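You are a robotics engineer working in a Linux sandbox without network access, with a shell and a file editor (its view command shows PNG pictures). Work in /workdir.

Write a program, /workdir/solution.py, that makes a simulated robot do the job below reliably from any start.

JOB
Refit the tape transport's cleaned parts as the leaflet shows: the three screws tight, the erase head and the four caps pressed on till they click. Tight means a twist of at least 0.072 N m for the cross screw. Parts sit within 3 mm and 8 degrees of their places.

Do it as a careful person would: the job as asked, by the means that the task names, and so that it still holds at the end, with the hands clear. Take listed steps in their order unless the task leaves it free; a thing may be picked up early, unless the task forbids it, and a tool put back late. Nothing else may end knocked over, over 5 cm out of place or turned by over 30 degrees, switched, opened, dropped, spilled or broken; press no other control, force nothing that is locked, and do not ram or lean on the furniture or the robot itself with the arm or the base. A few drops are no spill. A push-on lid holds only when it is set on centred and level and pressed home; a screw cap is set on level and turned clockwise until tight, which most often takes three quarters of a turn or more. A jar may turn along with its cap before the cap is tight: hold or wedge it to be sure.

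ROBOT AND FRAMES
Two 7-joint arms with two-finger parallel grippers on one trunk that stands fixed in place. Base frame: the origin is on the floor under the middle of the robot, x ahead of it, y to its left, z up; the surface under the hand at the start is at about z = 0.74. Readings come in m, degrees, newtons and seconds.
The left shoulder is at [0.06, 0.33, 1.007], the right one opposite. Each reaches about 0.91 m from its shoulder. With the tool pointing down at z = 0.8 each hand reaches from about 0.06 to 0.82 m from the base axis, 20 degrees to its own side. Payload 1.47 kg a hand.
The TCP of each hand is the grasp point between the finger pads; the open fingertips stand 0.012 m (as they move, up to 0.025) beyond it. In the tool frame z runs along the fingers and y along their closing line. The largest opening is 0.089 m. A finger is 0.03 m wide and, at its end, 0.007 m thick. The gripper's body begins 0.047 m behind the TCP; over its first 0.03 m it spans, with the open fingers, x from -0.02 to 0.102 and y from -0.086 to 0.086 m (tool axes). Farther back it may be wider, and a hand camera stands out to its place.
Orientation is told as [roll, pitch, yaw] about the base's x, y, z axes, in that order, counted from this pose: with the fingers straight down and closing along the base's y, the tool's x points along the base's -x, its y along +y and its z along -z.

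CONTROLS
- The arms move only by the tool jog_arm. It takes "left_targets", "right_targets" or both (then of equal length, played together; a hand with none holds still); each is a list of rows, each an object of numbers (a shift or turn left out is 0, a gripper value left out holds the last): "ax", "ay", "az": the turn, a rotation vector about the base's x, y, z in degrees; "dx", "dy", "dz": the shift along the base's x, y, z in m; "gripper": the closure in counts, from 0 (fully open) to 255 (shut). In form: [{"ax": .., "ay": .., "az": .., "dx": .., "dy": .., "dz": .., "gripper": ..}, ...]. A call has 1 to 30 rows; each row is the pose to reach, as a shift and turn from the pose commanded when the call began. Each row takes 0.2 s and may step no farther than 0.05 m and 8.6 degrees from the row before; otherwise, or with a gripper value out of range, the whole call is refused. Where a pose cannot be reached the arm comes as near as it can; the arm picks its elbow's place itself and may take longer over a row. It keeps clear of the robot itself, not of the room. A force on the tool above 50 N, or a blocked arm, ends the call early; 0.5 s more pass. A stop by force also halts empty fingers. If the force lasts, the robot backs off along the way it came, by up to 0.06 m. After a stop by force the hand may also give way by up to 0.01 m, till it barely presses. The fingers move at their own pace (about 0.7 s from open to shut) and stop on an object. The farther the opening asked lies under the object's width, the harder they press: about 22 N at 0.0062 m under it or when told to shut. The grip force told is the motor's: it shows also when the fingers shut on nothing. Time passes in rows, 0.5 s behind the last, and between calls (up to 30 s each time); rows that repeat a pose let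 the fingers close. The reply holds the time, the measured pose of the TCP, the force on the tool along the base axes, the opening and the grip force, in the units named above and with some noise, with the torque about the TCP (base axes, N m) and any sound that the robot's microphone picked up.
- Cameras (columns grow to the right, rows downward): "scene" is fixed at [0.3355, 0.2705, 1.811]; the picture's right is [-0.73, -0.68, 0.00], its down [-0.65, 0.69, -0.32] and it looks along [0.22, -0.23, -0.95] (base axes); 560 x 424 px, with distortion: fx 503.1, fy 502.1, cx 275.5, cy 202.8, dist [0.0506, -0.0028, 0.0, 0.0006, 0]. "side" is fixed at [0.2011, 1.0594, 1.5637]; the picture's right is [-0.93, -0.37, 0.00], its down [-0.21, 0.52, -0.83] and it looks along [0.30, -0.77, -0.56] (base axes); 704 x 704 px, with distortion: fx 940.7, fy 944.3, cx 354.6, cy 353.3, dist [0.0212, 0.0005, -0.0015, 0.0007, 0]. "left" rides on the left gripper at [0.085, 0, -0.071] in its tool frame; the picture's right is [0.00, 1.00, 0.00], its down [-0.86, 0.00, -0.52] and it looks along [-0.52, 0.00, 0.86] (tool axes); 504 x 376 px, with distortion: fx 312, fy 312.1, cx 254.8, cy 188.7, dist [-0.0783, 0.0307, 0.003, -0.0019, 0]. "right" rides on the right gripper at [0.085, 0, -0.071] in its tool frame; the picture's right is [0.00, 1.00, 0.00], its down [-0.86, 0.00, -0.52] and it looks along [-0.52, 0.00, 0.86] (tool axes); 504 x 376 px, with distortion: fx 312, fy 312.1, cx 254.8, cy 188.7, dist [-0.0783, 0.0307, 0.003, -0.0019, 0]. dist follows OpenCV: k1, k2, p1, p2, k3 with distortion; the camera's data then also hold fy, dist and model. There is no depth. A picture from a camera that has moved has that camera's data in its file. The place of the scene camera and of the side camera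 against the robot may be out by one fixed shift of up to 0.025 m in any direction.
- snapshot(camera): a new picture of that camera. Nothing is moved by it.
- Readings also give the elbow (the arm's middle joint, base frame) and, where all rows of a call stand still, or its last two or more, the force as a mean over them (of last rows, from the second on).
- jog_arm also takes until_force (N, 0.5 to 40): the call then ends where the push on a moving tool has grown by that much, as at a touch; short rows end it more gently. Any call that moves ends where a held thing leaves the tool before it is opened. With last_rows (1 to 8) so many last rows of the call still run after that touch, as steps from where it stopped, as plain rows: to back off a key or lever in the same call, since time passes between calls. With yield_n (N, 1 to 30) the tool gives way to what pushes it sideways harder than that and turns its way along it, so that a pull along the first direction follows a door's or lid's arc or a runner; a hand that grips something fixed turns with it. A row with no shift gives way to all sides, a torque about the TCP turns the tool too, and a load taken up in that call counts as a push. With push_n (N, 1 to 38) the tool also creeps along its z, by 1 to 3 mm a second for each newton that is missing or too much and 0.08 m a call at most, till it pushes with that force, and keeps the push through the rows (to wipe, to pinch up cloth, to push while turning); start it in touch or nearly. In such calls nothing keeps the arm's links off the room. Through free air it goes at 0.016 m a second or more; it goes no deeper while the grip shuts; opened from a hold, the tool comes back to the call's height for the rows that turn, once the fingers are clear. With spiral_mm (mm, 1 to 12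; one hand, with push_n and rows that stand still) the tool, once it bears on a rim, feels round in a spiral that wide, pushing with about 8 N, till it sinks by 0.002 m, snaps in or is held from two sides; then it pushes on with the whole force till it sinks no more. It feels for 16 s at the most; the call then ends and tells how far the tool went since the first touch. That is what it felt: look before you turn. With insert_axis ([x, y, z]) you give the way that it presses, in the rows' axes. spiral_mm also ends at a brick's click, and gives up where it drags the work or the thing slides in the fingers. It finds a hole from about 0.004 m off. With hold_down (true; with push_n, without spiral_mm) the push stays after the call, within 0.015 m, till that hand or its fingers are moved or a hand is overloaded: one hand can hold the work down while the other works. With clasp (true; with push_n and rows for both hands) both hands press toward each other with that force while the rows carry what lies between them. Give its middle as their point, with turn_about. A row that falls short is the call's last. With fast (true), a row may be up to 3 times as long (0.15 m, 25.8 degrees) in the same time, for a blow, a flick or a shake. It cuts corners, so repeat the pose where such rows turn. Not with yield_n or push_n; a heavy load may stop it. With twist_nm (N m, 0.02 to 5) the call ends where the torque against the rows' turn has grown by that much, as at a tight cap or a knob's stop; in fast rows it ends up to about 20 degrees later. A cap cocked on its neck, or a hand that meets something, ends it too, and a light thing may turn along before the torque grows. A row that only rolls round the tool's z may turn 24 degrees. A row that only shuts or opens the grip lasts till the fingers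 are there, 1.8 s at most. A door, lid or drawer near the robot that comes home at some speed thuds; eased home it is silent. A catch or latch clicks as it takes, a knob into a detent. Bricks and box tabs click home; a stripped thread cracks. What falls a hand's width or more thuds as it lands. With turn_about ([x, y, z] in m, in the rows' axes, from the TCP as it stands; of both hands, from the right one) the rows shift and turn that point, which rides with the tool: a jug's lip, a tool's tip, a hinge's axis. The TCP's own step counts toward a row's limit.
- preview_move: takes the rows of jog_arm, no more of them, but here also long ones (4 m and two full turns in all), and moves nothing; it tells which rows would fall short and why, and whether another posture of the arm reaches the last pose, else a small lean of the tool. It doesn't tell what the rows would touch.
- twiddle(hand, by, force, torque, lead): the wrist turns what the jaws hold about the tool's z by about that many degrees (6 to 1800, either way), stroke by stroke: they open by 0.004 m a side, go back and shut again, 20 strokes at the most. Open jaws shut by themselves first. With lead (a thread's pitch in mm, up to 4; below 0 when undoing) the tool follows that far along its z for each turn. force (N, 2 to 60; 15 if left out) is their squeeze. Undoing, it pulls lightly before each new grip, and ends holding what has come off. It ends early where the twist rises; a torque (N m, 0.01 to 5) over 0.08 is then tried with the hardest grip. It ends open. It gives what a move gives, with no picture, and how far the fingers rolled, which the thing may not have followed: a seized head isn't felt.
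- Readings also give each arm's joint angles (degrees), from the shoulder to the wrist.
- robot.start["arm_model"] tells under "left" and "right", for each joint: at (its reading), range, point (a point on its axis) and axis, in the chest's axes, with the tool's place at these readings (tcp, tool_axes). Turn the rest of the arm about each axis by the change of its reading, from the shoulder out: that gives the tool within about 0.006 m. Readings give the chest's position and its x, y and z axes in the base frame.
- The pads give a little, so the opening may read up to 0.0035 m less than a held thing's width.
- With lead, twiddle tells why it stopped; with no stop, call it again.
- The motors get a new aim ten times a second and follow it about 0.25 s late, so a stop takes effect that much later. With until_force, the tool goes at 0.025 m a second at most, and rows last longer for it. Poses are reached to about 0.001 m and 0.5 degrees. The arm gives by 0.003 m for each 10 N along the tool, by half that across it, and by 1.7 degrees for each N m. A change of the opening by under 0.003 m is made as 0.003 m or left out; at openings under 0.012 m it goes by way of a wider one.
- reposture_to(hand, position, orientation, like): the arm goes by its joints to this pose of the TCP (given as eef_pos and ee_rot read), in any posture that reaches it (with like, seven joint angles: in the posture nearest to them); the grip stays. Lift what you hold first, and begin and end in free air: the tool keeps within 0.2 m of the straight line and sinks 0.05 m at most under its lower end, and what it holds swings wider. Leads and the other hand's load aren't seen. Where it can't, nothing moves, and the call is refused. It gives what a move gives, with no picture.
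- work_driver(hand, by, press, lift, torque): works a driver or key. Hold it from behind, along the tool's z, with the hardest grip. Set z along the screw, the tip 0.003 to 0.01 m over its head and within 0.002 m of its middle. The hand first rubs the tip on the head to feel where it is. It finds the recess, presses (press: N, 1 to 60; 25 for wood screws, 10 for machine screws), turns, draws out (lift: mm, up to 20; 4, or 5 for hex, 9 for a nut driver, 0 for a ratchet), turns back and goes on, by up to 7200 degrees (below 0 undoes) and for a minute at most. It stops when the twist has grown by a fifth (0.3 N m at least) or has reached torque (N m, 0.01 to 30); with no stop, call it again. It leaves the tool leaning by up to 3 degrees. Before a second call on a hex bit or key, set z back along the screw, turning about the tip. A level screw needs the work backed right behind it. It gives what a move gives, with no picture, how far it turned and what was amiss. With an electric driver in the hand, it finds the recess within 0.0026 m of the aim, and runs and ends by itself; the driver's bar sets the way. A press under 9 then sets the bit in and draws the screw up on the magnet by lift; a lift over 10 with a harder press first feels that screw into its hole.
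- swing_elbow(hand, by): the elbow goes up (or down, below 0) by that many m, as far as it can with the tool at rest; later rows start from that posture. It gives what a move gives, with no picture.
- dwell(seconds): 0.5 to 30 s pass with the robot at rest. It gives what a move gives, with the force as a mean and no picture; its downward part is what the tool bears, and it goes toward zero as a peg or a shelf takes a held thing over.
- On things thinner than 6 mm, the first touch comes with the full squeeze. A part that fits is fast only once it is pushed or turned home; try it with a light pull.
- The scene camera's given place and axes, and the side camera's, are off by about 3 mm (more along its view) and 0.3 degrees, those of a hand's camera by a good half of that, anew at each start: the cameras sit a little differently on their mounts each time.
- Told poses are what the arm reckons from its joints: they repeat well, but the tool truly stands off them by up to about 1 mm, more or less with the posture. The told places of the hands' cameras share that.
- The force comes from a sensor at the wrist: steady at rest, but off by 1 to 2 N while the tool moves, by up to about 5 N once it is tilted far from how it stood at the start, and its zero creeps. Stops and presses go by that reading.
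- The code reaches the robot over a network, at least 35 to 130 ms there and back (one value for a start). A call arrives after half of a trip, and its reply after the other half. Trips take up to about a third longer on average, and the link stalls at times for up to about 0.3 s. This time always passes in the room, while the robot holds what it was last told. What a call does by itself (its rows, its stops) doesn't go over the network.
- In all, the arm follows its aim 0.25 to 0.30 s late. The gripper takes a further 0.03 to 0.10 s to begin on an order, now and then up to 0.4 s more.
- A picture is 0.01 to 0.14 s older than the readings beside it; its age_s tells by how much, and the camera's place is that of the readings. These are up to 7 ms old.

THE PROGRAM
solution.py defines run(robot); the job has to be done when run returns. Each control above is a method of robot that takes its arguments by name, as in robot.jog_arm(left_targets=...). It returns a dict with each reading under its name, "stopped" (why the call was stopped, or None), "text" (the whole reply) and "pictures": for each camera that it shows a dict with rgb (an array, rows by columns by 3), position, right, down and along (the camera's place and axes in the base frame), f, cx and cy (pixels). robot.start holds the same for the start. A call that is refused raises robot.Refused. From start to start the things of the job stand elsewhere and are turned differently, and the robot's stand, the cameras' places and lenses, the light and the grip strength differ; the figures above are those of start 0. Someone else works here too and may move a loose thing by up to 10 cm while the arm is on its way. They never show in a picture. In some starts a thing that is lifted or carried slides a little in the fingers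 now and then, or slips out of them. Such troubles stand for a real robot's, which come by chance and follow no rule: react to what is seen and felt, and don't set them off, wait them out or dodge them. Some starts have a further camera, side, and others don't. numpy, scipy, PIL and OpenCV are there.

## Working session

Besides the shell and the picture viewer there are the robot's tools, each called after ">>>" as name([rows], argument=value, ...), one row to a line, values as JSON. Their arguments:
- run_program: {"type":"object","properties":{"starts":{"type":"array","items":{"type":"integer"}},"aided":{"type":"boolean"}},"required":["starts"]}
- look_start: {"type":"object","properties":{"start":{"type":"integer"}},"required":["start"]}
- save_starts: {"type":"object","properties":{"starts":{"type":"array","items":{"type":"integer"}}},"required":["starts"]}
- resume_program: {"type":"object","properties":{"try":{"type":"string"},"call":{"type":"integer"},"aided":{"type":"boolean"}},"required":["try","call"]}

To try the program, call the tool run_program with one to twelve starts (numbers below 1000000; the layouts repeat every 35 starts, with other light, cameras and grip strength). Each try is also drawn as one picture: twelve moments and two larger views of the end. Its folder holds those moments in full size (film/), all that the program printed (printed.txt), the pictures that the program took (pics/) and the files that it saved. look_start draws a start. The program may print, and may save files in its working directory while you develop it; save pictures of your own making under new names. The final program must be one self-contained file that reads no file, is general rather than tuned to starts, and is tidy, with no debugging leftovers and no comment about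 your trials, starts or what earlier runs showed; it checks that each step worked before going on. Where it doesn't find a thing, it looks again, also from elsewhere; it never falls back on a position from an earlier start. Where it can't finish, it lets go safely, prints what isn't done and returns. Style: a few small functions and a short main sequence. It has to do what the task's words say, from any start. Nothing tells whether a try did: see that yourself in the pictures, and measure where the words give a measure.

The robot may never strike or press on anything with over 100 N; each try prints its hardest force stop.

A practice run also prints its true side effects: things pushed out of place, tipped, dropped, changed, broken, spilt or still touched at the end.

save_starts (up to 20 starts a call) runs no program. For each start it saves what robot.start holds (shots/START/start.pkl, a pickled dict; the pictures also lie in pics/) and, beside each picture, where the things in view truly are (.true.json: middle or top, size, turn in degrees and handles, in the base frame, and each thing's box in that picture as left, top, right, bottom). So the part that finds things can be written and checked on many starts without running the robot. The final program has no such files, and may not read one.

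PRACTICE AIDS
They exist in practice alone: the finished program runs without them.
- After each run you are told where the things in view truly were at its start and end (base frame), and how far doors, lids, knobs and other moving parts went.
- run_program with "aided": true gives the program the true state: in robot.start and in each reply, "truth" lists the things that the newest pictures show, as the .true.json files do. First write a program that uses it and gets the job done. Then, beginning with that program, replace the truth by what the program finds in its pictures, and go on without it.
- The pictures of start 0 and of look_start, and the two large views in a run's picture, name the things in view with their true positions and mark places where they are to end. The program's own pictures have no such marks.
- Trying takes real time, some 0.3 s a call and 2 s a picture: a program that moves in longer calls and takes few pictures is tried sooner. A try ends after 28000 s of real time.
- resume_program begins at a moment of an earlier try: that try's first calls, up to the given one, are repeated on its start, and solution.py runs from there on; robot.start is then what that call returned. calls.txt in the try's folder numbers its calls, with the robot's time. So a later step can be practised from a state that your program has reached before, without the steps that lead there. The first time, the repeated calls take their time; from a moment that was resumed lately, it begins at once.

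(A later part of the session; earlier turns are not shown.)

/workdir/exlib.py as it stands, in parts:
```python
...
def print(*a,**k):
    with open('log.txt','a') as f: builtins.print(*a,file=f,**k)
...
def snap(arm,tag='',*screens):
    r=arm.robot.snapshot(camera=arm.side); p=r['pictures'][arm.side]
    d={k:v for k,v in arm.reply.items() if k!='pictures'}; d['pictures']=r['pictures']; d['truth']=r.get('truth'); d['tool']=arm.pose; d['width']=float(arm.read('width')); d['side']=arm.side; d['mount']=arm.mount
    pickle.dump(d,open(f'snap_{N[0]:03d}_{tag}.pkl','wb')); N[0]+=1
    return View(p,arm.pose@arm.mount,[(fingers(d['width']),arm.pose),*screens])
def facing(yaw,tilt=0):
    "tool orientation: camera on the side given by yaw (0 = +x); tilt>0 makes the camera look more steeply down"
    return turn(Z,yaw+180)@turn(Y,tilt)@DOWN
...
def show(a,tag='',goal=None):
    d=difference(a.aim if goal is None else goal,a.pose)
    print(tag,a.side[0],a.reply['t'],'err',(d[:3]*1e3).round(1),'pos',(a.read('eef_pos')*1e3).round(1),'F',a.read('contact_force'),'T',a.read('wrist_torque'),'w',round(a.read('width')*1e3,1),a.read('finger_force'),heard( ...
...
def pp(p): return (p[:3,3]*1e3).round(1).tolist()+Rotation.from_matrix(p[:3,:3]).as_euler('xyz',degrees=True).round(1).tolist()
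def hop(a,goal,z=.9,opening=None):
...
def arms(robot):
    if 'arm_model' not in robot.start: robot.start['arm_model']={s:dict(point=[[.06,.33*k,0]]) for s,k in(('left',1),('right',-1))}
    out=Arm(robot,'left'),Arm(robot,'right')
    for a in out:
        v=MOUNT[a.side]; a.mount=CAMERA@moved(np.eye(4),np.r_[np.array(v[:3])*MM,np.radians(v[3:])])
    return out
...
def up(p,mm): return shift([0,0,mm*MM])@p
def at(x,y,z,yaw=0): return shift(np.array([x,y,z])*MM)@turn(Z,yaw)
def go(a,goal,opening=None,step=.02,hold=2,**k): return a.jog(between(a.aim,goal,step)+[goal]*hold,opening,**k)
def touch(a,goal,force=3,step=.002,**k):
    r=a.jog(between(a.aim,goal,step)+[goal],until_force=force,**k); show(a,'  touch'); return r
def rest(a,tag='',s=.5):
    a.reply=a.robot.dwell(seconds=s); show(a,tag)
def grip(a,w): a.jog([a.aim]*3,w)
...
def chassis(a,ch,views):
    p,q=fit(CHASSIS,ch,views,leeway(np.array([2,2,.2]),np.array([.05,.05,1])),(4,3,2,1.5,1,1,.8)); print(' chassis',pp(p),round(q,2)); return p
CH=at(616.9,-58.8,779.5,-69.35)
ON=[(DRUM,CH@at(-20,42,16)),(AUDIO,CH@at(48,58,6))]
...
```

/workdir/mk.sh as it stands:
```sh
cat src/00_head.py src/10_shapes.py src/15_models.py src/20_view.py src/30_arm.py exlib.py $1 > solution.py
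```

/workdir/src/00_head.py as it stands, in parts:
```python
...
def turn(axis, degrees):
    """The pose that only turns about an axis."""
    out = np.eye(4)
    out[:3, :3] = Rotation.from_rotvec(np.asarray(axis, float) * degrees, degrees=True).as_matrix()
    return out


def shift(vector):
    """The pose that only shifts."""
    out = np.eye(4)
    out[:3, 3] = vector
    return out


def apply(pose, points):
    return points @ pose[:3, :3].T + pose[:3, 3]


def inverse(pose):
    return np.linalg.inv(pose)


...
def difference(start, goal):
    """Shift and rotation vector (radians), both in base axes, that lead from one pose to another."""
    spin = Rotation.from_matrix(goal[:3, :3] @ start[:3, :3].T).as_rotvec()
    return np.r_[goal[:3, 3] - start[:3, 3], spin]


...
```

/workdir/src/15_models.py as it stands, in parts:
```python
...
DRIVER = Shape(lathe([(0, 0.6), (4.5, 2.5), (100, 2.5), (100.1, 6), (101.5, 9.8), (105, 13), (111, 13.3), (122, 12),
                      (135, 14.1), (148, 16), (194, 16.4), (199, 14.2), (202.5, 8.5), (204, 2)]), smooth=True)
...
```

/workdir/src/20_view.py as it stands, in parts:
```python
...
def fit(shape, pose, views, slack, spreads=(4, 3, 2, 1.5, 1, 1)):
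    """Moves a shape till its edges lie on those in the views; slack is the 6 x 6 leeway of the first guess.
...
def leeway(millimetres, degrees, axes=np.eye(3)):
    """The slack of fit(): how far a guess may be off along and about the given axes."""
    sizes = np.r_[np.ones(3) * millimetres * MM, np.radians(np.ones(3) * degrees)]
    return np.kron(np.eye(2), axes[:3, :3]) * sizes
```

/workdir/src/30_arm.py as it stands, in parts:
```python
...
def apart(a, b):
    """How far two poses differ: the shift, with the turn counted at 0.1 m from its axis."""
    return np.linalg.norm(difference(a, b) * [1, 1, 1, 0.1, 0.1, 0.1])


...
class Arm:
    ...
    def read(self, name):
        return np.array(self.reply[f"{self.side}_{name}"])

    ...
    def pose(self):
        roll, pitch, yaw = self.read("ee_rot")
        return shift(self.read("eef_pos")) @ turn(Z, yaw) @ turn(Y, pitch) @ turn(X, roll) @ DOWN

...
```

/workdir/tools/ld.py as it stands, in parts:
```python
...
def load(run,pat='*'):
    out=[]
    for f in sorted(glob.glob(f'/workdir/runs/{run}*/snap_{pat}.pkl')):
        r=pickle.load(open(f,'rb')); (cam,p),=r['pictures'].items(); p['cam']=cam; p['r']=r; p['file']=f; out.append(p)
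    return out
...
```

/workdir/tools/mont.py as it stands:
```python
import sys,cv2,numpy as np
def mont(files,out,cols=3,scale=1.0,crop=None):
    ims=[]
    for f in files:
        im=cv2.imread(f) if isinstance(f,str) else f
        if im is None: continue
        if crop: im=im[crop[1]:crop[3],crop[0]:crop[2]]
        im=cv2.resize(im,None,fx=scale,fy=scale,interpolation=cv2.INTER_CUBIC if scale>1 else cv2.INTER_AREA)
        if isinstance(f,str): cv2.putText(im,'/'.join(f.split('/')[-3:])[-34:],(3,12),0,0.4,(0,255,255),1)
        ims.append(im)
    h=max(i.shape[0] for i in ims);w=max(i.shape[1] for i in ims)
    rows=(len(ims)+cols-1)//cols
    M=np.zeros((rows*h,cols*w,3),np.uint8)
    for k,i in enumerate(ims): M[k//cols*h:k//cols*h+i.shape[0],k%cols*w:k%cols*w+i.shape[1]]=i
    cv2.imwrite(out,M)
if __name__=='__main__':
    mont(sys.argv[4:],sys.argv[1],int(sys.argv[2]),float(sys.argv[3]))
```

```bash
cd /workdir; cat exlib.py ex3.py exscrew.py exdrv.py exwork.py exturn.py
```

```text
import pickle,time,builtins
np.set_printoptions(suppress=True,linewidth=200,precision=4)
def print(*a,**k):
    with open('log.txt','a') as f: builtins.print(*a,file=f,**k)
N=[0]
def snap(arm,tag='',*screens):
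    r=arm.robot.snapshot(camera=arm.side); p=r['pictures'][arm.side]
    d={k:v for k,v in arm.reply.items() if k!='pictures'}; d['pictures']=r['pictures']; d['truth']=r.get('truth'); d['tool']=arm.pose; d['width']=float(arm.read('width')); d['side']=arm.side; d['mount']=arm.mount
    pickle.dump(d,open(f'snap_{N[0]:03d}_{tag}.pkl','wb')); N[0]+=1
    return View(p,arm.pose@arm.mount,[(fingers(d['width']),arm.pose),*screens])
def facing(yaw,tilt=0):
    "tool orientation: camera on the side given by yaw (0 = +x); tilt>0 makes the camera look more steeply down"
    return turn(Z,yaw+180)@turn(Y,tilt)@DOWN
def lookpose(pt,yaw,dist,tilt=0):
    return shift(pt)@facing(yaw,tilt)@shift(-CAMERA[:3,3]-dist*CAMERA[:3,2])
def show(a,tag='',goal=None):
    d=difference(a.aim if goal is None else goal,a.pose)
    print(tag,a.side[0],a.reply['t'],'err',(d[:3]*1e3).round(1),'pos',(a.read('eef_pos')*1e3).round(1),'F',a.read('contact_force'),'T',a.read('wrist_torque'),'w',round(a.read('width')*1e3,1),a.read('finger_force'),heard(a))
def heard(a): return ' | '.join(l for l in a.reply['text'].split('\n') if not l.startswith(('left_','right_','t:','chest','left joints','right joints'))).replace('the force on the tool changed by as much as was asked; the commanded pose now lies on the row\'s line, as far along as the tool got','FORCE')[:600]
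def pp(p): return (p[:3,3]*1e3).round(1).tolist()+Rotation.from_matrix(p[:3,:3]).as_euler('xyz',degrees=True).round(1).tolist()
def hop(a,goal,z=.9,opening=None):
    "up, across, down"
    if not a.reaches(goal): print('NO REACH',pp(goal),a.joints(goal))
    s=a.aim.copy(); s[2,3]=max(s[2,3],z); e=goal.copy(); e[2,3]=max(e[2,3],z)
    def parts(p):
        t=Rotation.align_vectors([p[:3,2]],[-Z])[0]; x=t.inv().apply(p[:3,0]); d=p[:3,3]-a.shoulder; az=np.degrees(np.arctan2(d[1],d[0]))
        return np.r_[p[:3,3],np.degrees(t.as_rotvec()),az+(np.degrees(np.arctan2(x[1],x[0]))-az+180)%360-180]
    A,B=parts(s),parts(e); n=int(np.ceil(max(np.linalg.norm((B-A)[:3])/.045,(np.linalg.norm((B-A)[3:6])+abs(B[6]-A[6]))/8,1)))
    mid=[shift(v[:3])@turn(v[3:6],1)@facing(v[6]) for v in np.linspace(A,B,n+1)[1:]]
    r=a.jog(between(a.aim,s)+mid+between(e,goal,.03)+[goal]*2,opening)
    if r: show(a,'HOP STOP '+r)
    return r
MOUNT=dict(left=(-2.0,-2.04,-.86,.15,.08,.12),right=(-.47,.66,.48,.1,.01,.09))
def arms(robot):
    if 'arm_model' not in robot.start: robot.start['arm_model']={s:dict(point=[[.06,.33*k,0]]) for s,k in(('left',1),('right',-1))}
    out=Arm(robot,'left'),Arm(robot,'right')
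    for a in out:
        v=MOUNT[a.side]; a.mount=CAMERA@moved(np.eye(4),np.r_[np.array(v[:3])*MM,np.radians(v[3:])])
    return out
def ready(robot):
    L,R=arms(robot)
    for a in (L,R):
        a.go(shift([.45,.33*a.sign,1.03])@DOWN); a.reposture(shift([.58,.33*a.sign,1.0])@facing(0))
    return L,R
def park(a):
    hop(a,shift([.58,.36*a.sign,.98])@facing(0),.93); a.reposture(shift([.37,.38*a.sign,1.05])@facing(0))
def unpark(a): a.reposture(shift([.58,.36*a.sign,.98])@facing(0))
def up(p,mm): return shift([0,0,mm*MM])@p
def at(x,y,z,yaw=0): return shift(np.array([x,y,z])*MM)@turn(Z,yaw)
def go(a,goal,opening=None,step=.02,hold=2,**k): return a.jog(between(a.aim,goal,step)+[goal]*hold,opening,**k)
def touch(a,goal,force=3,step=.002,**k):
    r=a.jog(between(a.aim,goal,step)+[goal],until_force=force,**k); show(a,'  touch'); return r
def rest(a,tag='',s=.5):
    a.reply=a.robot.dwell(seconds=s); show(a,tag)
def grip(a,w): a.jog([a.aim]*3,w)
FLAT=[1,1,.3]
def locate(a,shape,guess,yaws,dist=.14,slack=((3,3,.3),(.5,.5,4)),tag='loc'):
    V=[]
    for y,t in yaws:
        hop(a,lookpose(apply(guess,shape.middle),y,dist,t),.86); V.append(snap(a,tag))
    p,q=fit(shape,guess,V,leeway(np.array(slack[0]),np.array(slack[1]))); print(tag,pp(p),round(q,2)); return p
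def inhand(a,shape,rel,view):
    p,q=fit(shape,a.pose@rel,[view],leeway(np.array([1.5,.15,.6]),np.array([.3,1.5,.5]),a.pose),(3,2,1.5,1,1,.8))
    new=inverse(a.pose)@p; d=difference(rel,new); print(' inhand',(d[:3]*1e3).round(2),np.degrees(d[3:]).round(1),round(q,2)); return new
def chassis(a,ch,views):
    p,q=fit(CHASSIS,ch,views,leeway(np.array([2,2,.2]),np.array([.05,.05,1])),(4,3,2,1.5,1,1,.8)); print(' chassis',pp(p),round(q,2)); return p
CH=at(616.9,-58.8,779.5,-69.35)
ON=[(DRUM,CH@at(-20,42,16)),(AUDIO,CH@at(48,58,6))]

def align(a,g,tol=.35):
    for i in range(6):
        a.jog([up(g,3),g,g]); e=difference(g,a.pose)[:2]*1e3
        if np.linalg.norm(e)<tol: break
    print('  align',i,e.round(1))
def probe(a,x,y,z,tag):
    hop(a,at(x,y,z+25+6)@facing(0),.88,0); rest(a,tag+' before'); touch(a,up(a.aim,-10),2,.001); rest(a,tag)
    print(' tip z',a.pose[2,3]*1e3-fingertip(float(a.read('width')))*1e3)
    go(a,up(a.aim,10))
def carry(a,shape,pose,rel,w,local,clear,tag,ch):
    hop(a,up(pose@inverse(rel),35),.86,min(w+.02,FULL)); go(a,pose@inverse(rel)); show(a,tag+' down'); grip(a,0); show(a,'grip')
    go(a,up(a.aim,40)); rel=inhand(a,shape,rel,snap(a,tag+'held'))
    hop(a,up(ch@local@inverse(rel),clear),.91); rest(a,'hover')
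    v=snap(a,tag+'hover'); rel=inhand(a,shape,rel,v); v.screens.append((shape,a.pose@rel)); ch=chassis(a,ch,[v])
    goal=ch@local@inverse(rel); go(a,up(goal,clear-2)); show(a,'aligned')
    touch(a,up(goal,-3),5); rest(a,'placed'); print(' off goal',(difference(goal,a.pose)[:3]*1e3).round(1))
    snap(a,tag+'placed'); go(a,up(a.aim,.8)); grip(a,min(w+.012,FULL)); go(a,up(a.aim,50)); v=snap(a,tag+'after')
    p,q=fit(shape,ch@local,[v],leeway(1,2)); print(' result',pp(inverse(ch@local)@p),round(q,2))
def run(robot):
    L,R=ready(robot); park(R)
    probe(L,560,370,748,'mat'); probe(L,520,460,740,'table'); probe(L,*apply(CH,np.array([-.1,-.02,0]))*1e3,'plate')
    hop(L,up(L.aim,60),opening=FULL)
    V=[]
    for y in (0,90,-90): hop(L,lookpose(CH[:3,3],y,.22),.9); V.append(snap(L,'chassis')); chassis(L,CH,V[-1:])
    ch=chassis(L,CH,V)
    drum=locate(L,DRUM,at(596,424,740,125),[(0,0),(90,0)],.17)
    rel=inverse(at(0,0,2+fingertip(.058)*1e3)@facing(-90))
    carry(L,DRUM,drum,rel,.058,at(-20,42,16),22,'drum',ch)
    park(L); unpark(R)
    hop(R,lookpose(CH[:3,3],0,.22),.9); chassis(R,CH,[snap(R,'chassis',(DRUM,ch@at(-20,42,16)))])
    for g in (lookpose((.91,.03,.93),175,.30,-45),lookpose((.91,.03,.95),175,.27,-55)):
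        if R.reaches(g): hop(R,g,1.0); snap(R,'leaf')
    au=locate(R,AUDIO,at(784,-156,740,-55),[(0,25),(-140,-15)],.16)
    rel=inverse(at(-3,0,20)@facing(0,20)@shift([0,0,-.025]))
    carry(R,AUDIO,au,rel,.015,at(48,58,6),14,'audio',ch)
    park(R)
def lying(tip,yaw,slope=7): return shift(np.array(tip)*MM)@turn(Z,yaw)@turn(Y,90-slope)
def screwin(R,guess,holexyz,yaw,tilt=60):
    hy=np.degrees(np.arctan2(guess[1,2],guess[0,2]))
    sc=locate(R,SCREW,guess,[(90,0),(0,0),(-90,0)],.125,((1.5,1.5,.2),(1,1,5)),'screw')
    head=apply(sc,np.array([0,0,.0177])); hy=np.degrees(np.arctan2(sc[1,2],sc[0,2])); print('head',head*1e3,hy)
    head[2]=.7524
    g=shift(head)@facing(hy+180,tilt)@shift([.012,0,-.0209])
    hop(R,up(g,20),.88,.016); snap(R,'sover'); touch(R,up(g,-2),2); print(' touch dz',(R.pose[2,3]-g[2,3])*1e3); snap(R,'sdown')
    go(R,g) if R.pose[2,3]<g[2,3]-.0012 else None
    grip(R,0); show(R,'grip'); rel=inverse(R.pose)@sc; snap(R,'sgrip')
    go(R,up(R.aim,40)); v=snap(R,'sheld'); rel=inhand(R,SCREW,rel,v)
    def goal(ch):
        want=shift(apply(ch,np.array(holexyz)*MM))@facing(yaw,0)
        ax=rel[:3,2]; t=Rotation.align_vectors([-Z],[ax])[0].as_matrix(); T=np.eye(4); T[:3,:3]=t
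        return want@T@shift(-rel[:3,3])
    hop(R,up(goal(CH),3),.9)
    for k in range(5):
        v=snap(R,'shover',*ON); rel=inhand(R,SCREW,rel,v); ch=chassis(R,CH,[v])
        g=goal(ch); align(R,up(g,1.5)); touch(R,up(g,-8),2,.001); d=(g[2,3]-R.pose[2,3])*1e3; print(' depth',d); snap(R,'sin')
        if d>2.5: break
        go(R,up(g,3))
    grip(R,.016); snap(R,'sfree'); go(R,up(R.aim,30)); snap(R,'safter')
def dfit(a,rel,tag='drv',*screens):
    v=snap(a,tag,*screens); p,q=fit(DRIVER,a.pose@rel,[v],leeway(np.array([2,.3,2]),np.array([1,2,1]),a.pose),(6,4,3,2,1.5,1,1))
    new=inverse(a.pose)@p; print(' driver in',a.side,'tip',(new[:3,3]*1e3).round(1),'rear',(apply(new,Z*.204)*1e3).round(1),round(q,2)); return new
def fetch(L,R):
    d=at(532.2,-440,754.4,89.75)@turn(Y,86.84)
    g=shift(apply(d,Z*.128))@facing(-90,0); g[2,3]=.7535+fingertip(.026)
    hop(R,up(g,40),.87,.05); go(R,g); grip(R,0); rest(R,'grip'); rel=inverse(R.pose)@d; go(R,up(g,60)); rest(R,'lifted'); rel=dfit(R,rel)
    h=at(500,-30,970)@turn(X,30)@facing(-90); hop(R,h,.95); rest(R,'offer'); rel=dfit(R,rel); d=R.pose@rel
    z=-d[:3,2]; x=unit(X-z*(X@z)); t=shift(apply(d,Z*.178)); t[:3,:3]=np.c_[x,np.cross(z,x),z]
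    unpark(L); pre=t@shift([0,0,-.07]); print(L.reaches(np.array(between(L.aim,pre)+[t])).all(),L.joints(t)); go(L,pre,.05,.045); show(L,'pre'); snap(L,'pre')
    touch(L,t,4,.005); snap(L,'at'); grip(L,0); rest(L,'both'); R.reply=L.reply; show(R,'both'); lrel=inverse(L.pose)@d
    grip(R,.05); go(R,R.aim@shift([0,0,-.06])); rest(L,'mine'); lrel=dfit(L,lrel); park(R); return lrel
def work(a,**k):
    t=a.reply['t']
    try:
        a.reply=a.robot.work_driver(hand=a.side,**k); print({k:v for k,v in a.reply.items() if not k.startswith(('left_','right_','text','chest'))})
    except a.robot.Refused as e:
        print('REFUSED',e); a.reply=a.robot.dwell(seconds=.5)
    a.aim=a.pose; show(a,'work %.0fs'%(a.reply['t']-t)); print(' rot',a.read('ee_rot'),a.read('joint angles')); snap(a,'done')
def orbit(a,p,deg,step=8,opening=None,**k):
    n=int(np.ceil(abs(deg)/step)); rows=[dict(az=deg*(i+1)/n) for i in range(n)]; rows.append(rows[-1])
    if opening is not None:
        for r in rows: r['gripper']=int(round(255*(1-opening/FULL)))
    goal=shift(p)@turn(Z,deg)@shift(-p)@a.aim
    a.reply=a.robot.jog_arm(**{a.side+'_targets':rows},turn_about=(p-a.aim[:3,3]).tolist(),**k)
    a.aim=a.pose if a.reply['stopped'] else goal
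def twist(a,p): return a.read('wrist_torque')[2]+np.cross(a.pose[:3,3]-p,a.read('contact_force'))[2]
```

View /workdir/start0/pics/000_side.png

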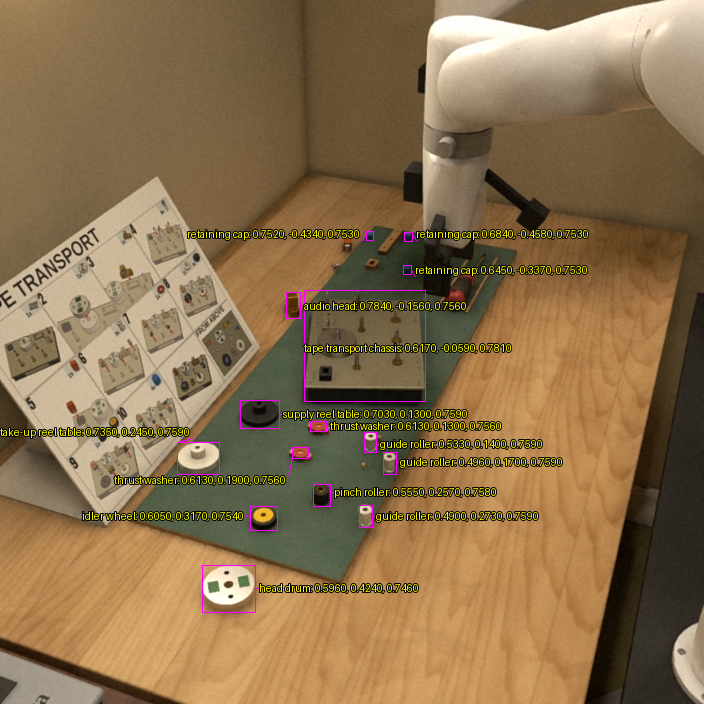

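```bash
cd /workdir; cat tools/dev.py tools/ld.py tools/sh.py; ls runs/009_start0 | head -50; ls -la --time-style=full-iso runs/ | tail -8; python -c "
import json;d=json.load(open('shots/0/pics/000_scene.true.json'));print(json.dumps(d)[:2500])"
```

```text
import sys,glob,os; sys.path.insert(0,'/workdir/tools')
from ld import load,bgr,ortho,grid
from mont import mont
def use(*names):
    g={}
    for n in names: exec(compile(open(f'/workdir/src/{n}.py').read(),n,'exec'),g)
    return g
import numpy as np,cv2
np.set_printoptions(suppress=True,linewidth=200,precision=4)
def overlay(g,view,items,scale=4,box=None,gamma=.7,pad=14,size=None):
    pts=[]
    for shape,pose in items:
        i=shape.edges_seen(g['apply'](g['inverse'](pose),view.eye)); P=g['apply'](pose,shape.edge_points[i]); P=P[view.shows(P)]; pts.append(view.project(P))
    allp=np.vstack(pts)
    if box is None:
        if len(allp)==0: box=(0,0,504,376)
        else: box=(max(0,int(allp[:,0].min())-pad),max(0,int(allp[:,1].min())-pad),int(allp[:,0].max())+pad,int(allp[:,1].max())+pad)
    im=(255*(view.image[box[1]:box[3],box[0]:box[2],::-1]/255)**gamma).astype(np.uint8)
    if size: scale=size/max(im.shape[:2])
    im=cv2.resize(im,None,fx=scale,fy=scale,interpolation=cv2.INTER_CUBIC)
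    for k,uv in enumerate(pts):
        for u,v in (uv-box[:2]+.5)*scale-.5: cv2.circle(im,(int(u*16),int(v*16)),12,[(255,0,255),(0,255,0),(255,255,0)][k%3],-1,cv2.LINE_AA,4)
    return im
def toolpose(g,r,side):
    a,b,c=r[side+'_ee_rot']; return g['shift'](r[side+'_eef_pos'])@g['turn'](g['Z'],c)@g['turn'](g['Y'],b)@g['turn'](g['X'],a)@g['turn'](g['Y'],180)
def env():
    g={}
    for n in ('src/00_head','src/10_shapes','src/15_models','src/20_view','src/30_arm','exlib'): exec(compile(open(f'/workdir/{n}.py').read(),n,'exec'),g)
    g.pop('print'); return g
def view(g,p,*screens):
    r=p['r']; return g['View'](p,r['tool']@r['mount'],[(g['fingers'](r['width']),r['tool']),*screens])
def side(g,p,point,w=.02,h=.016,res=.00005,gamma=.7):
    "picture projected on the upright plane through a point that faces the camera"
    v=view(g,p); q=dict(p,position=v.eye,right=v.pose[:3,0],down=v.pose[:3,1],along=v.pose[:3,2])
    u=g['unit'](np.cross(point-v.eye,[0,0,1])); return grid(ortho(q,point,u,(0,0,1),w,h,res,gamma),w,h,res,.001)
import pickle,glob,numpy as np,cv2
def load(run,pat='*'):
    out=[]
    for f in sorted(glob.glob(f'/workdir/runs/{run}*/snap_{pat}.pkl')):
        r=pickle.load(open(f,'rb')); (cam,p),=r['pictures'].items(); p['cam']=cam; p['r']=r; p['file']=f; out.append(p)
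    return out
def bgr(p,gamma=1): return (255*(p['rgb'][...,::-1]/255.)**gamma).astype(np.uint8)
from scipy.spatial.transform import Rotation as Rot
def K(p): return np.array([[p['f'],0,p['cx']],[0,p['fy'],p['cy']],[0,0,1]])
def proj(p,X):
    R=np.array([p['right'],p['down'],p['along']]); c=(np.asarray(X,float)-p['position'])@R.T
    x,y=c[...,0]/c[...,2],c[...,1]/c[...,2]; k1,k2,p1,p2,_=p['dist']; r=x*x+y*y; g=1+k1*r+k2*r*r
    return np.stack([p['f']*(x*g+2*p1*x*y+p2*(r+2*x*x))+p['cx'],p['fy']*(y*g+p1*(r+2*y*y)+2*p2*x*y)+p['cy']],-1)
def ortho(p,o,u,v,w,h,res,gamma=.7):
    a,b=np.meshgrid(np.arange(-w/2,w/2,res),np.arange(h/2,-h/2,-res))
    uv=proj(p,np.array(o)+a[...,None]*np.array(u)+b[...,None]*np.array(v)).astype(np.float32)
    return cv2.remap(bgr(p,gamma),uv[...,0],uv[...,1],cv2.INTER_CUBIC)
def grid(im,w,h,res,step=.01):
    im=im.copy();o=im.copy()
    for k in range(-30,31):
        x=int(round((k*step+w/2)/res));y=int(round((h/2-k*step)/res))
        cv2.line(o,(x,0),(x,im.shape[0]),(255,255,0) if k%5 else (0,0,255),1);cv2.line(o,(0,y),(im.shape[1],y),(255,255,0) if k%5 else (0,0,255),1)
    return cv2.addWeighted(im,.75,o,.25,0)
def ray(p,uv):
    x=cv2.undistortPoints(np.array([[uv]],float),K(p),np.array(p['dist']))[0,0]
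    return p['position'],x[0]*p['right']+x[1]*p['down']+p['along']
def tri(rs):
    A=0;b=0
    for o,v in rs:
        v=v/np.linalg.norm(v);M=np.eye(3)-np.outer(v,v);A=A+M;b=b+M@o
    return np.linalg.solve(A,b)
import sys; sys.path.insert(0,'/workdir/tools')
from dev import *
# sh.py run pattern[,pattern] cols scale [x0 y0 x1 y1]
P=[p for pat in sys.argv[2].split(',') for p in load(sys.argv[1],pat)]; s=float(sys.argv[4]); b=list(map(int,sys.argv[5:9])) or [0,0,504,376]
I=[]
for p in P:
    im=cv2.resize(bgr(p,.7)[b[1]:b[3],b[0]:b[2]],None,fx=s,fy=s,interpolation=cv2.INTER_CUBIC if s>1 else cv2.INTER_AREA); cv2.putText(im,os.path.basename(p['file'])[5:-4],(3,12),0,.45,(0,255,255),1); I.append(im)
mont(I,'/workdir/v/a.png',int(sys.argv[3]))
calls.txt
film
film.png
log.txt
pics
printed.txt
snap_000_chassis.pkl
snap_001_chassis.pkl
snap_002_chassis.pkl
snap_003_loc.pkl
snap_004_loc.pkl
snap_005_drumheld.pkl
snap_006_drumhover.pkl
snap_007_drumplaced.pkl
snap_008_drumafter.pkl
snap_009_chassis.pkl
snap_010_leaf.pkl
snap_011_leaf.pkl
snap_012_loc.pkl
snap_013_loc.pkl
snap_014_audioheld.pkl
snap_015_audiohover.pkl
snap_016_audioplaced.pkl
snap_017_audioafter.pkl
solution.py
drwxr-xr-x  4 agent agent 4096 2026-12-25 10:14:33.666181117 +0000 014_start0
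drwxr-xr-x  4 agent agent 4096 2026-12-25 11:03:49.434289147 +0000 015_start0
drwxr-xr-x  4 agent agent 4096 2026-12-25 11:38:39.746365547 +0000 016_start0
drwxr-xr-x  3 agent agent 4096 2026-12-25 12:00:55.062414351 +0000 017_start0
drwxr-xr-x  4 agent agent 4096 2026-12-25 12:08:10.254430257 +0000 018_start0
drwxr-xr-x  4 agent agent 4096 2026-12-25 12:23:18.626463458 +0000 019_start0
drwxr-xr-x  4 agent agent 4096 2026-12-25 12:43:45.518508299 +0000 020_start0
drwxr-xr-x  4 agent agent 4096 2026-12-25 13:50:35.558654863 +0000 021_start0
{"time_s": 0.0, "things": [{"name": "tape transport chassis", "centre": [0.617, -0.059, 0.781], "size": [0.24, 0.17, 0.066], "yaw": -69.0, "tilt": 0, "foot_top_z": [0.748, 0.813], "box": [227, 111, 338, 220]}, {"name": "thrust washer", "centre": [0.613, 0.13, 0.756], "size": [0.022, 0.022, 0.002], "yaw": -90.0, "tilt": 0, "foot_top_z": [0.755, 0.757], "box": [221, 228, 231, 238]}, {"name": "supply reel table", "centre": [0.703, 0.13, 0.759], "size": [0.054, 0.054, 0.022], "yaw": -90.0, "tilt": 0, "foot_top_z": [0.748, 0.77], "box": [184, 194, 209, 219]}, {"name": "thrust washer", "centre": [0.613, 0.19, 0.756], "size": [0.022, 0.022, 0.002], "yaw": -90.0, "tilt": 0, "foot_top_z": [0.755, 0.757], "box": [201, 248, 211, 258]}, {"name": "take-up reel table", "centre": [0.735, 0.245, 0.759], "size": [0.054, 0.054, 0.022], "yaw": -172.0, "tilt": 0, "foot_top_z": [0.748, 0.77], "box": [135, 221, 161, 246]}, {"name": "idler wheel", "centre": [0.605, 0.317, 0.754], "size": [0.032, 0.032, 0.012], "yaw": -103.0, "tilt": 0, "foot_top_z": [0.748, 0.76], "box": [156, 292, 173, 308]}, {"name": "pinch roller", "centre": [0.555, 0.257, 0.758], "size": [0.021, 0.021, 0.02], "yaw": -121.0, "tilt": 0, "foot_top_z": [0.748, 0.768], "box": [197, 288, 208,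 300]}, {"name": "guide roller", "centre": [0.496, 0.17, 0.759], "size": [0.016, 0.016, 0.022], "yaw": 86.0, "tilt": 0, "foot_top_z": [0.748, 0.77]}, {"name": "guide roller", "centre": [0.533, 0.14, 0.759], "size": [0.016, 0.016, 0.022], "yaw": -141.0, "tilt": 0, "foot_top_z": [0.748, 0.77]}, {"name": "guide roller", "centre": [0.49, 0.273, 0.759], "size": [0.016, 0.016, 0.022], "yaw": 42.0, "tilt": 0, "foot_top_z": [0.748, 0.77], "box": [214, 318, 223, 327]}, {"name": "head drum", "centre": [0.596, 0.424, 0.746], "size": [0.058, 0.058, 0.012], "yaw": 125.0, "tilt": 0, "foot_top_z": [0.74, 0.752], "box": [114, 327, 145, 358]}, {"name": "audio head", "centre": [0.784, -0.156, 0.756], "size": [0.046, 0.016, 0.032], "yaw": -55.0, "tilt": 0, "foot_top_z": [0.74, 0.772], "box": [255, 92, 265, 112]}, {"name": "retaining cap", "centre": [0.684, -0.458, 0.753], "size": [0.014, 0.014, 0.011], "yaw": 41.0, "tilt": 0, "foot_top_z": [0.748, 0.759]}, {"name": "retaining cap", "centre": [0.752, -0.434, 0.753], "size": [0.014, 0.014, 0.011], "yaw": -28.0, "tilt": 0, "foot_top_z": [0.748, 0.759], "box": [344, 32, 350, 40]}, {"name": "retaining cap", "centre": [0.645, -0.337, 0.753], "size": [0.014, 0.014, 0.011], "yaw": 158.0, "tilt": 0, "foo
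```

```bash
cd /workdir; cat > ex9.py <<'EOF'
def dfit(a,rel,tag='drv',*screens):
    v=snap(a,tag,*screens); p,q=fit(DRIVER,a.pose@rel,[v],leeway(np.array([1,.3,1]),np.array([.5,1.5,.5]),a.pose),(4,3,2,1.5,1,1))
    new=inverse(a.pose)@p; print(' driver in',a.side,'tip',(new[:3,3]*1e3).round(1),'rear',(apply(new,Z*.204)*1e3).round(1),round(q,2)); return new,v
def stroke(a,p,deg,step=8,dz=0,**k):
    n=int(np.ceil(abs(deg)/step)); rows=[dict(az=deg*(i+1)/n,dz=dz*(i+1)/n) for i in range(n)]; rows.append(rows[-1])
    goal=shift(p+Z*dz)@turn(Z,deg)@shift(-p)@a.aim; before=a.pose
    a.reply=a.robot.jog_arm(**{a.side+'_targets':rows},turn_about=(p-a.aim[:3,3]).tolist(),**k)
    a.aim=a.pose if a.reply['stopped'] or apart(a.pose,goal)>.005 else goal
    show(a,'stroke %.0f'%np.degrees(difference(before,a.pose)[5])); print('   J',a.read('joint angles'))
def run(robot):
    L,R=arms(robot); go(R,up(R.aim,40))
    d=at(532.2,-440,754.4,89.75)@turn(Y,86.84)
    g=shift(apply(d,Z*.160))@facing(90,-17)@shift([0,0,-.0175]); print('grip',pp(g))
    hop(R,up(g,40),.9,.05); snap(R,'over'); touch(R,up(g,-3),3); go(R,up(R.aim,1)); print(' dz',(R.pose[2,3]-g[2,3])*1e3); grip(R,0); rest(R,'grip'); rel=inverse(R.pose)@d; print((rel[:3,3]*1e3).round(1))
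    go(R,up(R.aim,80)); rest(R,'lifted'); rel,v=dfit(R,rel)
    head=apply(CH,np.array([-.038,.042,.0352])); w=head-R.shoulder; az=np.degrees(np.arctan2(w[1],w[0]))
    def upright(tip,yaw,rel):
        t=Rotation.align_vectors([-Z],[rel[:3,2]])[0].as_matrix(); T=np.eye(4); T[:3,:3]=t
        return shift(tip)@facing(yaw,0)@T@shift(-rel[:3,3])
    u=upright(head+Z*.05,az,rel); print('upright',pp(u))
    hop(R,shift(u[:3,3])@facing(az,0),1.0); print(R.read('joint angles'))
    r=go(R,u,step=.045); show(R,'upright '+str(r)); print(R.read('joint angles')); rel,v=dfit(R,rel,'up')
    go(R,upright(head+Z*.004,az,rel)); rel,v=dfit(R,rel,'hover',*ON); v.screens.append((DRIVER,R.pose@rel)); ch=chassis(R,CH,[v])
    head=apply(ch,np.array([-.038,.042,.0352])); go(R,upright(head+Z*.004,az,rel))
    stroke(R,head,48); snap(R,'left'); stroke(R,head,-96,twist_nm=.05); snap(R,'right')
    for k in range(17):
        goal=upright(head+Z*.003,az+48,rel)
        now=difference(R.aim,goal)[5]; stroke(R,head,np.degrees(now)); go(R,goal)
        touch(R,up(goal,-12),6,.001); tip=(R.pose@rel)[:3,3]; print(k,' tip',(apply(inverse(ch),tip)*1e3).round(2))
        if k in(0,1,8): snap(R,'in')
        stroke(R,head,-96,dz=-.0002,twist_nm=.1); stop=R.reply['stopped']; tip=(R.pose@rel)[:3,3]; print('  tip',(apply(inverse(ch),tip)*1e3).round(2))
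        if k in(0,1,8): snap(R,'turned')
        go(R,up(R.aim,7),hold=0)
        if stop and k>10: break
    dfit(R,rel,'end',*ON)
EOF
sh mk.sh ex9.py
```

```text
(no output)
```

>>> resume_program(try="013_start0", call=107)

```text
start 0: the program ran to its end; ended at 319 s after 87 calls; force stops 0; side effects: mech driver is still touched; picture: runs/022_start0/film.png
truly, at the start (base frame, m): tape transport chassis middle [0.617, -0.059, 0.781], turned -69.0 degrees; thrust washer middle [0.613, 0.13, 0.756], turned -90.0 degrees; supply reel table middle [0.703, 0.13, 0.759], turned -90.0 degrees; thrust washer middle [0.613, 0.19, 0.756], turned -90.0 degrees; take-up reel table middle [0.735, 0.245, 0.759], turned -172.0 degrees; idler wheel middle [0.605, 0.317, 0.754], turned -103.0 degrees; pinch roller middle [0.555, 0.257, 0.758], turned -121.0 degrees; guide roller middle [0.496, 0.17, 0.759], turned 86.0 degrees; guide roller middle [0.533, 0.14, 0.759], turned -141.0 degrees; guide roller middle [0.49, 0.273, 0.759], turned 42.0 degrees; head drum middle [0.596, 0.424, 0.746], turned 125.0 degrees; audio head middle [0.784, -0.156, 0.756], turned -55.0 degrees; retaining cap middle [0.684, -0.458, 0.753], turned 41.0 degrees; retaining cap middle [0.752, -0.434, 0.753], turned -28.0 degrees; retaining cap middle [0.645, -0.337, 0.753], turned 158.0 degrees; retaining cap middle [0.603, -0.504, 0.745], turned -23.0 degrees
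truly, at the end (base frame, m): tape transport chassis middle [0.617, -0.059, 0.781], turned -69.0 degrees; thrust washer middle [0.613, 0.13, 0.756], turned -90.0 degrees; supply reel table middle [0.703, 0.13, 0.759], turned -90.0 degrees; thrust washer middle [0.613, 0.19, 0.756], turned -90.0 degrees; take-up reel table middle [0.735, 0.245, 0.759], turned -172.0 degrees; idler wheel middle [0.605, 0.317, 0.754], turned -103.0 degrees; pinch roller middle [0.555, 0.257, 0.758], turned -121.0 degrees; guide roller middle [0.496, 0.17, 0.759], turned 86.0 degrees; guide roller middle [0.533, 0.14, 0.759], turned -141.0 degrees; guide roller middle [0.49, 0.273, 0.759], turned 42.0 degrees; head drum middle [0.649, -0.025, 0.802], turned -69.0 degrees; audio head middle [0.689, -0.083, 0.802], turned -69.0 degrees; retaining cap middle [0.684, -0.458, 0.753], turned 41.0 degrees; retaining cap middle [0.752, -0.434, 0.753], turned -28.0 degrees; retaining cap middle [0.645, -0.337, 0.753], turned 158.0 degrees; erase head middle [0.78, -0.392, 0.749], turned -74.0 degrees
```

```bash
cd /workdir; cut -c1-230 runs/022_start0/log.txt | head -120; python tools/sh.py 022 '*' 4 .7
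```

```text
grip [532.9, -275.1, 780.0, 180.0, 17.0, 90.0]
  touch r 209.6 err [0.  0.3 0.6] pos [ 532.9 -274.8  777.6] F [0.1 0.5 0.2] T [-0.1  -0.1   0.01] w 49.9 0.3 
 dz -2.2552449569659405
grip r 213.2 err [0.1 0.9 1.3] pos [ 533.  -274.2  779.3] F [-1.1  1.5  1.8] T [-0.11  0.    0.02] w 39.6 0.6 
[-151.3   -0.5   72.3]
lifted r 216.0 err [-0.4  0.1  0.3] pos [ 532.5 -275.   858.3] F [-0.6  0.5 -1.9] T [-0.07 -0.09  0.03] w 33.6 21.6 
 driver in right tip [-151.4    0.1   72.8] rear [39.9  0.2  2.1] 0.42
upright [628.9, -15.9, 1032.0, 179.9, -69.7, 29.0]
[ 35.5  42.1 -14.4  46.7   9.8  92.   -3.9]
upright None r 222.8 err [-0.8 -0.1 -0.3] pos [ 628.1  -16.  1031.7] F [-0.9 -0.4 -1.1] T [ 0.03 -0.09 -0.04] w 33.6 21.8 
[ 11.   15.9  21.6 128.6   8.6 -33.7 -11.6]
 driver in right tip [-151.8    0.5   72.8] rear [39.7  0.2  2.6] 0.51
 driver in right tip [-152.     0.7   72.1] rear [39.9  0.1  2.8] 0.51
 chassis [617.6, -58.9, 779.5, -0.0, 0.0, -69.4] 0.35
stroke 48 r 227.9 err [-0.2  0.3 -0. ] pos [639.4 -24.  986.1] F [ 0.2 -0.1 -0.4] T [-0.08  0.01  0.01] w 33.6 21.7 
   J [  -9.8   54.3   27.2   68.2 -120.4  -53.5   70.9]
stroke -1 r 228.9 err [0. 0. 0.] pos [639.9 -23.7 987.4] F [ 0.6 -0.2 -0.3] T [-0.09  0.01  0.05] w 33.6 22.0 stopped in row 2 (right hand): the torque grew by the amount asked; the commanded pose is now the measured one
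   J [ -11.    53.    28.    71.4 -118.7  -51.5   69. ]
stroke 2 r 229.9 err [-0.9  0.5 -1.2] pos [639.4 -23.3 986.2] F [ 0.1 -0.1 -0.2] T [-0.11  0.01  0.  ] w 33.6 21.6 
   J [  -9.3   54.8   26.7   67.3 -120.2  -54.3   70.8]
  touch r 233.1 err [0. 0. 0.] pos [638.8 -24.1 983.1] F [0.3 0.2 0.7] T [-0.05 -0.04 -0.01] w 33.6 21.7 stopped in row 7 (right hand): FORCE
0  tip [-38.78  41.63  36.23]
stroke -10 r 234.2 err [0. 0. 0.] pos [639.2 -23.8 983.4] F [ 0.  -0.6 -1.3] T [-0.01 -0.01 -0.01] w 33.6 22.0 stopped in row 3 (right hand): the torque grew by the amount asked; the commanded pose is now the measured one
   J [ -18.6   48.1   35.5   86.9 -110.7  -39.6   59.6]
  tip [-37.63  43.33  36.51]
stroke 9 r 236.4 err [-0.2  2.5  0.8] pos [641.5 -21.8 991.2] F [ 0.2 -0.1 -0.5] T [-0.07  0.01  0.02] w 33.6 21.2 
   J [  -9.1   54.7   26.8   66.5 -120.5  -54.2   72. ]
  touch r 240.0 err [0. 0. 0.] pos [638.9 -21.8 983.2] F [0.5 0.2 0.6] T [-0.01 -0.04  0.02] w 33.6 22.0 stopped in row 9 (right hand): FORCE
1  tip [-39.86  43.03  36.28]
stroke -5 r 241.1 err [0. 0. 0.] pos [639.  -20.4 983. ] F [ 0.4 -0.2 -1.2] T [-0.02  0.    0.02] w 33.6 22.0 stopped in row 3 (right hand): the torque grew by the amount asked; the commanded pose is now the measured one
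   J [ -14.7   50.4   31.9   80.1 -114.5  -44.8   63.3]
  tip [-40.91  45.21  36.17]
stroke 5 r 242.8 err [0.7 0.7 0.5] pos [640.8 -20.1 990.5] F [ 0.4 -0.2 -0.6] T [-0.08  0.02  0.04] w 33.6 22.1 
   J [  -9.2   54.2   26.9   67.7 -119.9  -53.4   70.8]
  touch r 246.4 err [0. 0. 0.] pos [640.4 -23.4 983.1] F [ 0.3 -0.1  0.7] T [-0.05 -0.02  0.02] w 33.6 22.3 stopped in row 9 (right hand): FORCE
2  tip [-37.66  43.08  36.12]
stroke -18 r 247.9 err [0. 0. 0.] pos [635.6 -20.  984.2] F [-0.1  0.1 -0.9] T [-0.03  0.   -0.05] w 33.6 22.3 stopped in row 3 (right hand): the torque grew by the amount asked; the commanded pose is now the measured one
   J [-29.   44.   47.1 107.4 -83.4 -26.7  31.1]
  tip [-39.76  43.39  37.27]
stroke 19 r 250.1 err [-0.   0.3  0.8] pos [639.6 -21.6 992. ] F [ 0.3  0.  -0.6] T [-0.05  0.02  0.03] w 33.6 22.2 
   J [  -9.1   54.4   26.8   66.9 -120.6  -54.2   71.8]
  touch r 253.7 err [0. 0. 0.] pos [640.3 -24.4 982.5] F [0.5 0.  0.7] T [-0.03 -0.04  0.02] w 33.6 22.0 stopped in row 9 (right hand): FORCE
3  tip [-37.61  42.95  35.6 ]
stroke -19 r 255.2 err [0. 0. 0.] pos [634.3 -21.2 982.9] F [-0.2 -0.4 -0.6] T [-0.04  0.01 -0.01] w 33.6 21.7 stopped in row 3 (right hand): the torque grew by the amount asked; the commanded pose is now the measured one
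   J [-30.2  44.4  48.3 109.  -80.4 -26.3  27.4]
  tip [-39.78  42.33  36.06]
stroke 19 r 257.4 err [ 0.4 -0.2  0.3] pos [639.3 -23.7 990.2] F [ 0.4 -0.3 -0.8] T [-0.02  0.01  0.05] w 33.6 22.0 
   J [ -10.7   54.7   29.    68.  -121.4  -53.2   71.3]
  touch r 261.0 err [0. 0. 0.] pos [639.2 -24.5 982.1] F [0.6 0.3 0.5] T [ 0.02 -0.03  0.03] w 33.6 21.9 stopped in row 10 (right hand): FORCE
4  tip [-38.09  42.66  35.26]
stroke -20 r 262.8 err [0. 0. 0.] pos [634.2 -20.8 982.7] F [-0.1  0.8 -0.6] T [-0.07  0.02 -0.02] w 33.6 22.2 stopped in row 3 (right hand): the torque grew by the amount asked; the commanded pose is now the measured one
   J [-33.1  45.5  52.4 112.1 -74.1 -23.6  19.4]
  tip [-38.86  42.64  35.81]
stroke 20 r 265.0 err [ 0.  -1.8 -0.4] pos [638.9 -25.  989.3] F [ 0.3 -0.3 -0.7] T [-0.04  0.    0.03] w 33.6 21.8 
   J [ -10.    53.7   26.8   69.2 -119.2  -53.6   69.8]
  touch r 268.7 err [0. 0. 0.] pos [639.3 -25.3 982.2] F [0.1 0.2 0.9] T [-0.06 -0.04 -0.04] w 33.6 21.8 stopped in row 9 (right hand): FORCE
5  tip [-37.43  41.23  35.3 ]
stroke -18 r 270.2 err [0. 0. 0.] pos [634.5 -20.7 983.7] F [-0.4  0.5 -1.1] T [-0.01 -0.04 -0.08] w 33.6 21.7 stopped in row 3 (right hand): the torque grew by the amount asked; the commanded pose is now the measured one
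   J [-28.9  43.5  46.6 108.2 -81.8 -27.2  30.1]
  tip [-40.5   41.73  36.81]
stroke 19 r 272.3 err [ 0.5 -0.9 -0.2] pos [639.4 -23.8 990.5] F [ 0.2  0.1 -1. ] T [-0.02  0.    0.02] w 33.6 22.0 
   J [  -9.4   54.2   26.7   67.6 -120.2  -54.2   71.4]
  touch r 275.7 err [0. 0. 0.] pos [641.2 -26.  981.7] F [0.4 0.3 0.9] T [-0.08 -0.03  0.  ] w 33.6 21.6 stopped in row 8 (right hand): FORCE
6  tip [-36.45  42.77  34.83]
stroke -6 r 276.7 err [0. 0. 0.] pos [641.2 -24.2 981.4] F [-0.1 -0.2 -1. ] T [ 0.   -0.03 -0.03] w 33.6 21.7 stopped in row 3 (right hand): the torque grew by the amount asked; the commanded pose is now the measured one
   J [ -14.8   50.4   31.2   80.4 -113.7  -45.2   62.8]
  tip [-37.35  45.44  34.59]
stroke 6 r 278.8 err [-0.6 -0.4  0.8] pos [642.2 -24.8 989.2] F [-0.1  0.6 -0.8] T [-0.08  0.   -0.04] w 33.6 21.3 
   J [  -9.1   54.7   26.1   67.  -119.4  -54.6   70.7]
  touch r 283.4 err [ 0.6 -0.3  2.7] pos [640.2 -24.6 975.8] F [0.4 0.5 2.7] T [ 0.05 -0.01  0.02] w 33.6 21.6 
7  tip [-38.47  42.34  28.96]
stroke -15 r 284.6 err [0. 0. 0.] pos [637.5 -23.6 974.3] F [-0.1 -0.2 -0.6] T [-0.08  0.02  0.  ] w 33.6 21.9 stopped in row 3 (right hand): the torque grew by the amount asked; the commanded pose is now the measured one
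   J [-25.6  47.   42.7  99.1 -97.8 -31.   43.5]
  tip [-36.64  44.32  27.46]
stroke 14 r 286.5 err [1.  0.8 0.2] pos [642.5 -23.8 981.5] F [ 0.3 -0.1 -0.7] T [-0.04  0.    0.02] w 33.6 21.7 
   J [  -9.7   55.2   26.9   68.  -119.3  -53.5   69.2]
  touch r 291.0 err [0.8 1.5 1. ] pos [640.4 -22.8 974.1] F [0.2 0.1 0.6] T [-0.07 -0.01  0.  ] w 33.6 21.7 
8  tip [-39.18  43.43  27.2 ]
stroke -3 r 292.0 err [0. 0. 0.] pos [640.9 -22.3 974.8] F [ 0.8 -0.5  0. ] T [-0.12  0.06  0.08] w 33.6 21.6 stopped in row 2 (right hand): the torque grew by the amount asked; the commanded pose is now the measured one
   J [ -11.8   53.1   28.5   74.6 -116.3  -49.2   65.4]
  tip [-39.27  44.85  27.93]
stroke 3 r 293.8 err [-0.3  0.5 -0.1] pos [641.3 -21.9 981.7] F [ 0.4  0.1 -0.9] T [-0.04  0.    0.03] w 33.6 21.9 
   J [  -8.8   55.2   25.8   67.3 -119.1  -54.2   69.7]
  touch r 298.4 err [-0.3  0.6  0.9] pos [639.3 -23.7 974. ] F [ 0.4 -0.2  2.2] T [-0.06  0.03  0.05] w 33.6 21.8 
9  tip [-39.1   42.58  27.16]
stroke -18 r 299.9 err [0. 0. 0.] pos [633.4 -20.7 973.9] F [-0.1 -0.1 -0.9] T [-0.03 -0.02 -0.01] w 33.6 21.4 stopped in row 3 (right hand): the torque grew by the amount asked; the commanded pose is now the measured one
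   J [-29.2  45.4  47.  108.8 -80.2 -27.5  26.2]
  tip [-41.09  42.    27.12]
stroke 18 r 302.0 err [0.2 0.6 0.6] pos [637.9 -22.6 981.5] F [ 0.4  0.  -0.5] T [-0.07  0.01  0.03] w 33.6 22.0 
   J [ -10.6   54.8   28.4   69.4 -120.2  -52.8   69.4]
  touch r 306.5 err [ 0.5 -1.1  0.6] pos [640.1 -25.4 973.7] F [ 0.4  0.2 -0.5] T [-0.06  0.02  0.03] w 33.6 22.2 
10  tip [-37.88  42.28  26.89]
stroke -19 r 308.2 err [0. 0. 0.] pos [635.2 -20.2 976. ] F [ 0.  -0.4 -0.5] T [-0.04  0.01  0.02] w 33.6 21.6 stopped in row 3 (right hand): the torque grew by the amount asked; the commanded pose is now the measured one
   J [-32.3  46.8  51.4 110.8 -76.5 -24.2  20.9]
  tip [-40.    43.46  29.13]
stroke 19 r 310.6 err [ 0.3 -0.8  0.1] pos [639.8 -23.1 983.1] F [ 0.2  0.1 -0.7] T [-0.07  0.01  0.01] w 33.6 21.5 
   J [ -10.7   55.6   29.3   67.6 -122.1  -53.    71.1]
  touch r 315.1 err [ 0.7 -1.1  0.2] pos [640.3 -25.4 973.3] F [ 0.6  0.1 -0.6] T [-0.06  0.02  0.06] w 33.6 21.8 
11  tip [-37.53  42.36  26.46]
stroke -40 r 317.7 err [0. 0. 0.] pos [629.7 -17.7 973.4] F [-1.5  0.3 -0.6] T [ 0.   -0.18 -0.16] w 33.1 21.8 stopped in row 7 (right hand): the torque grew by the amount asked; the commanded pose is now the measured one
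   J [ -49.    78.2   88.1  118.6 -145.2   33.    72.6]
  tip [-39.11  41.8   26.53]
 driver in right tip [-151.7    1.2   72.1] rear [40.5  0.1  3.4] 0.34
```

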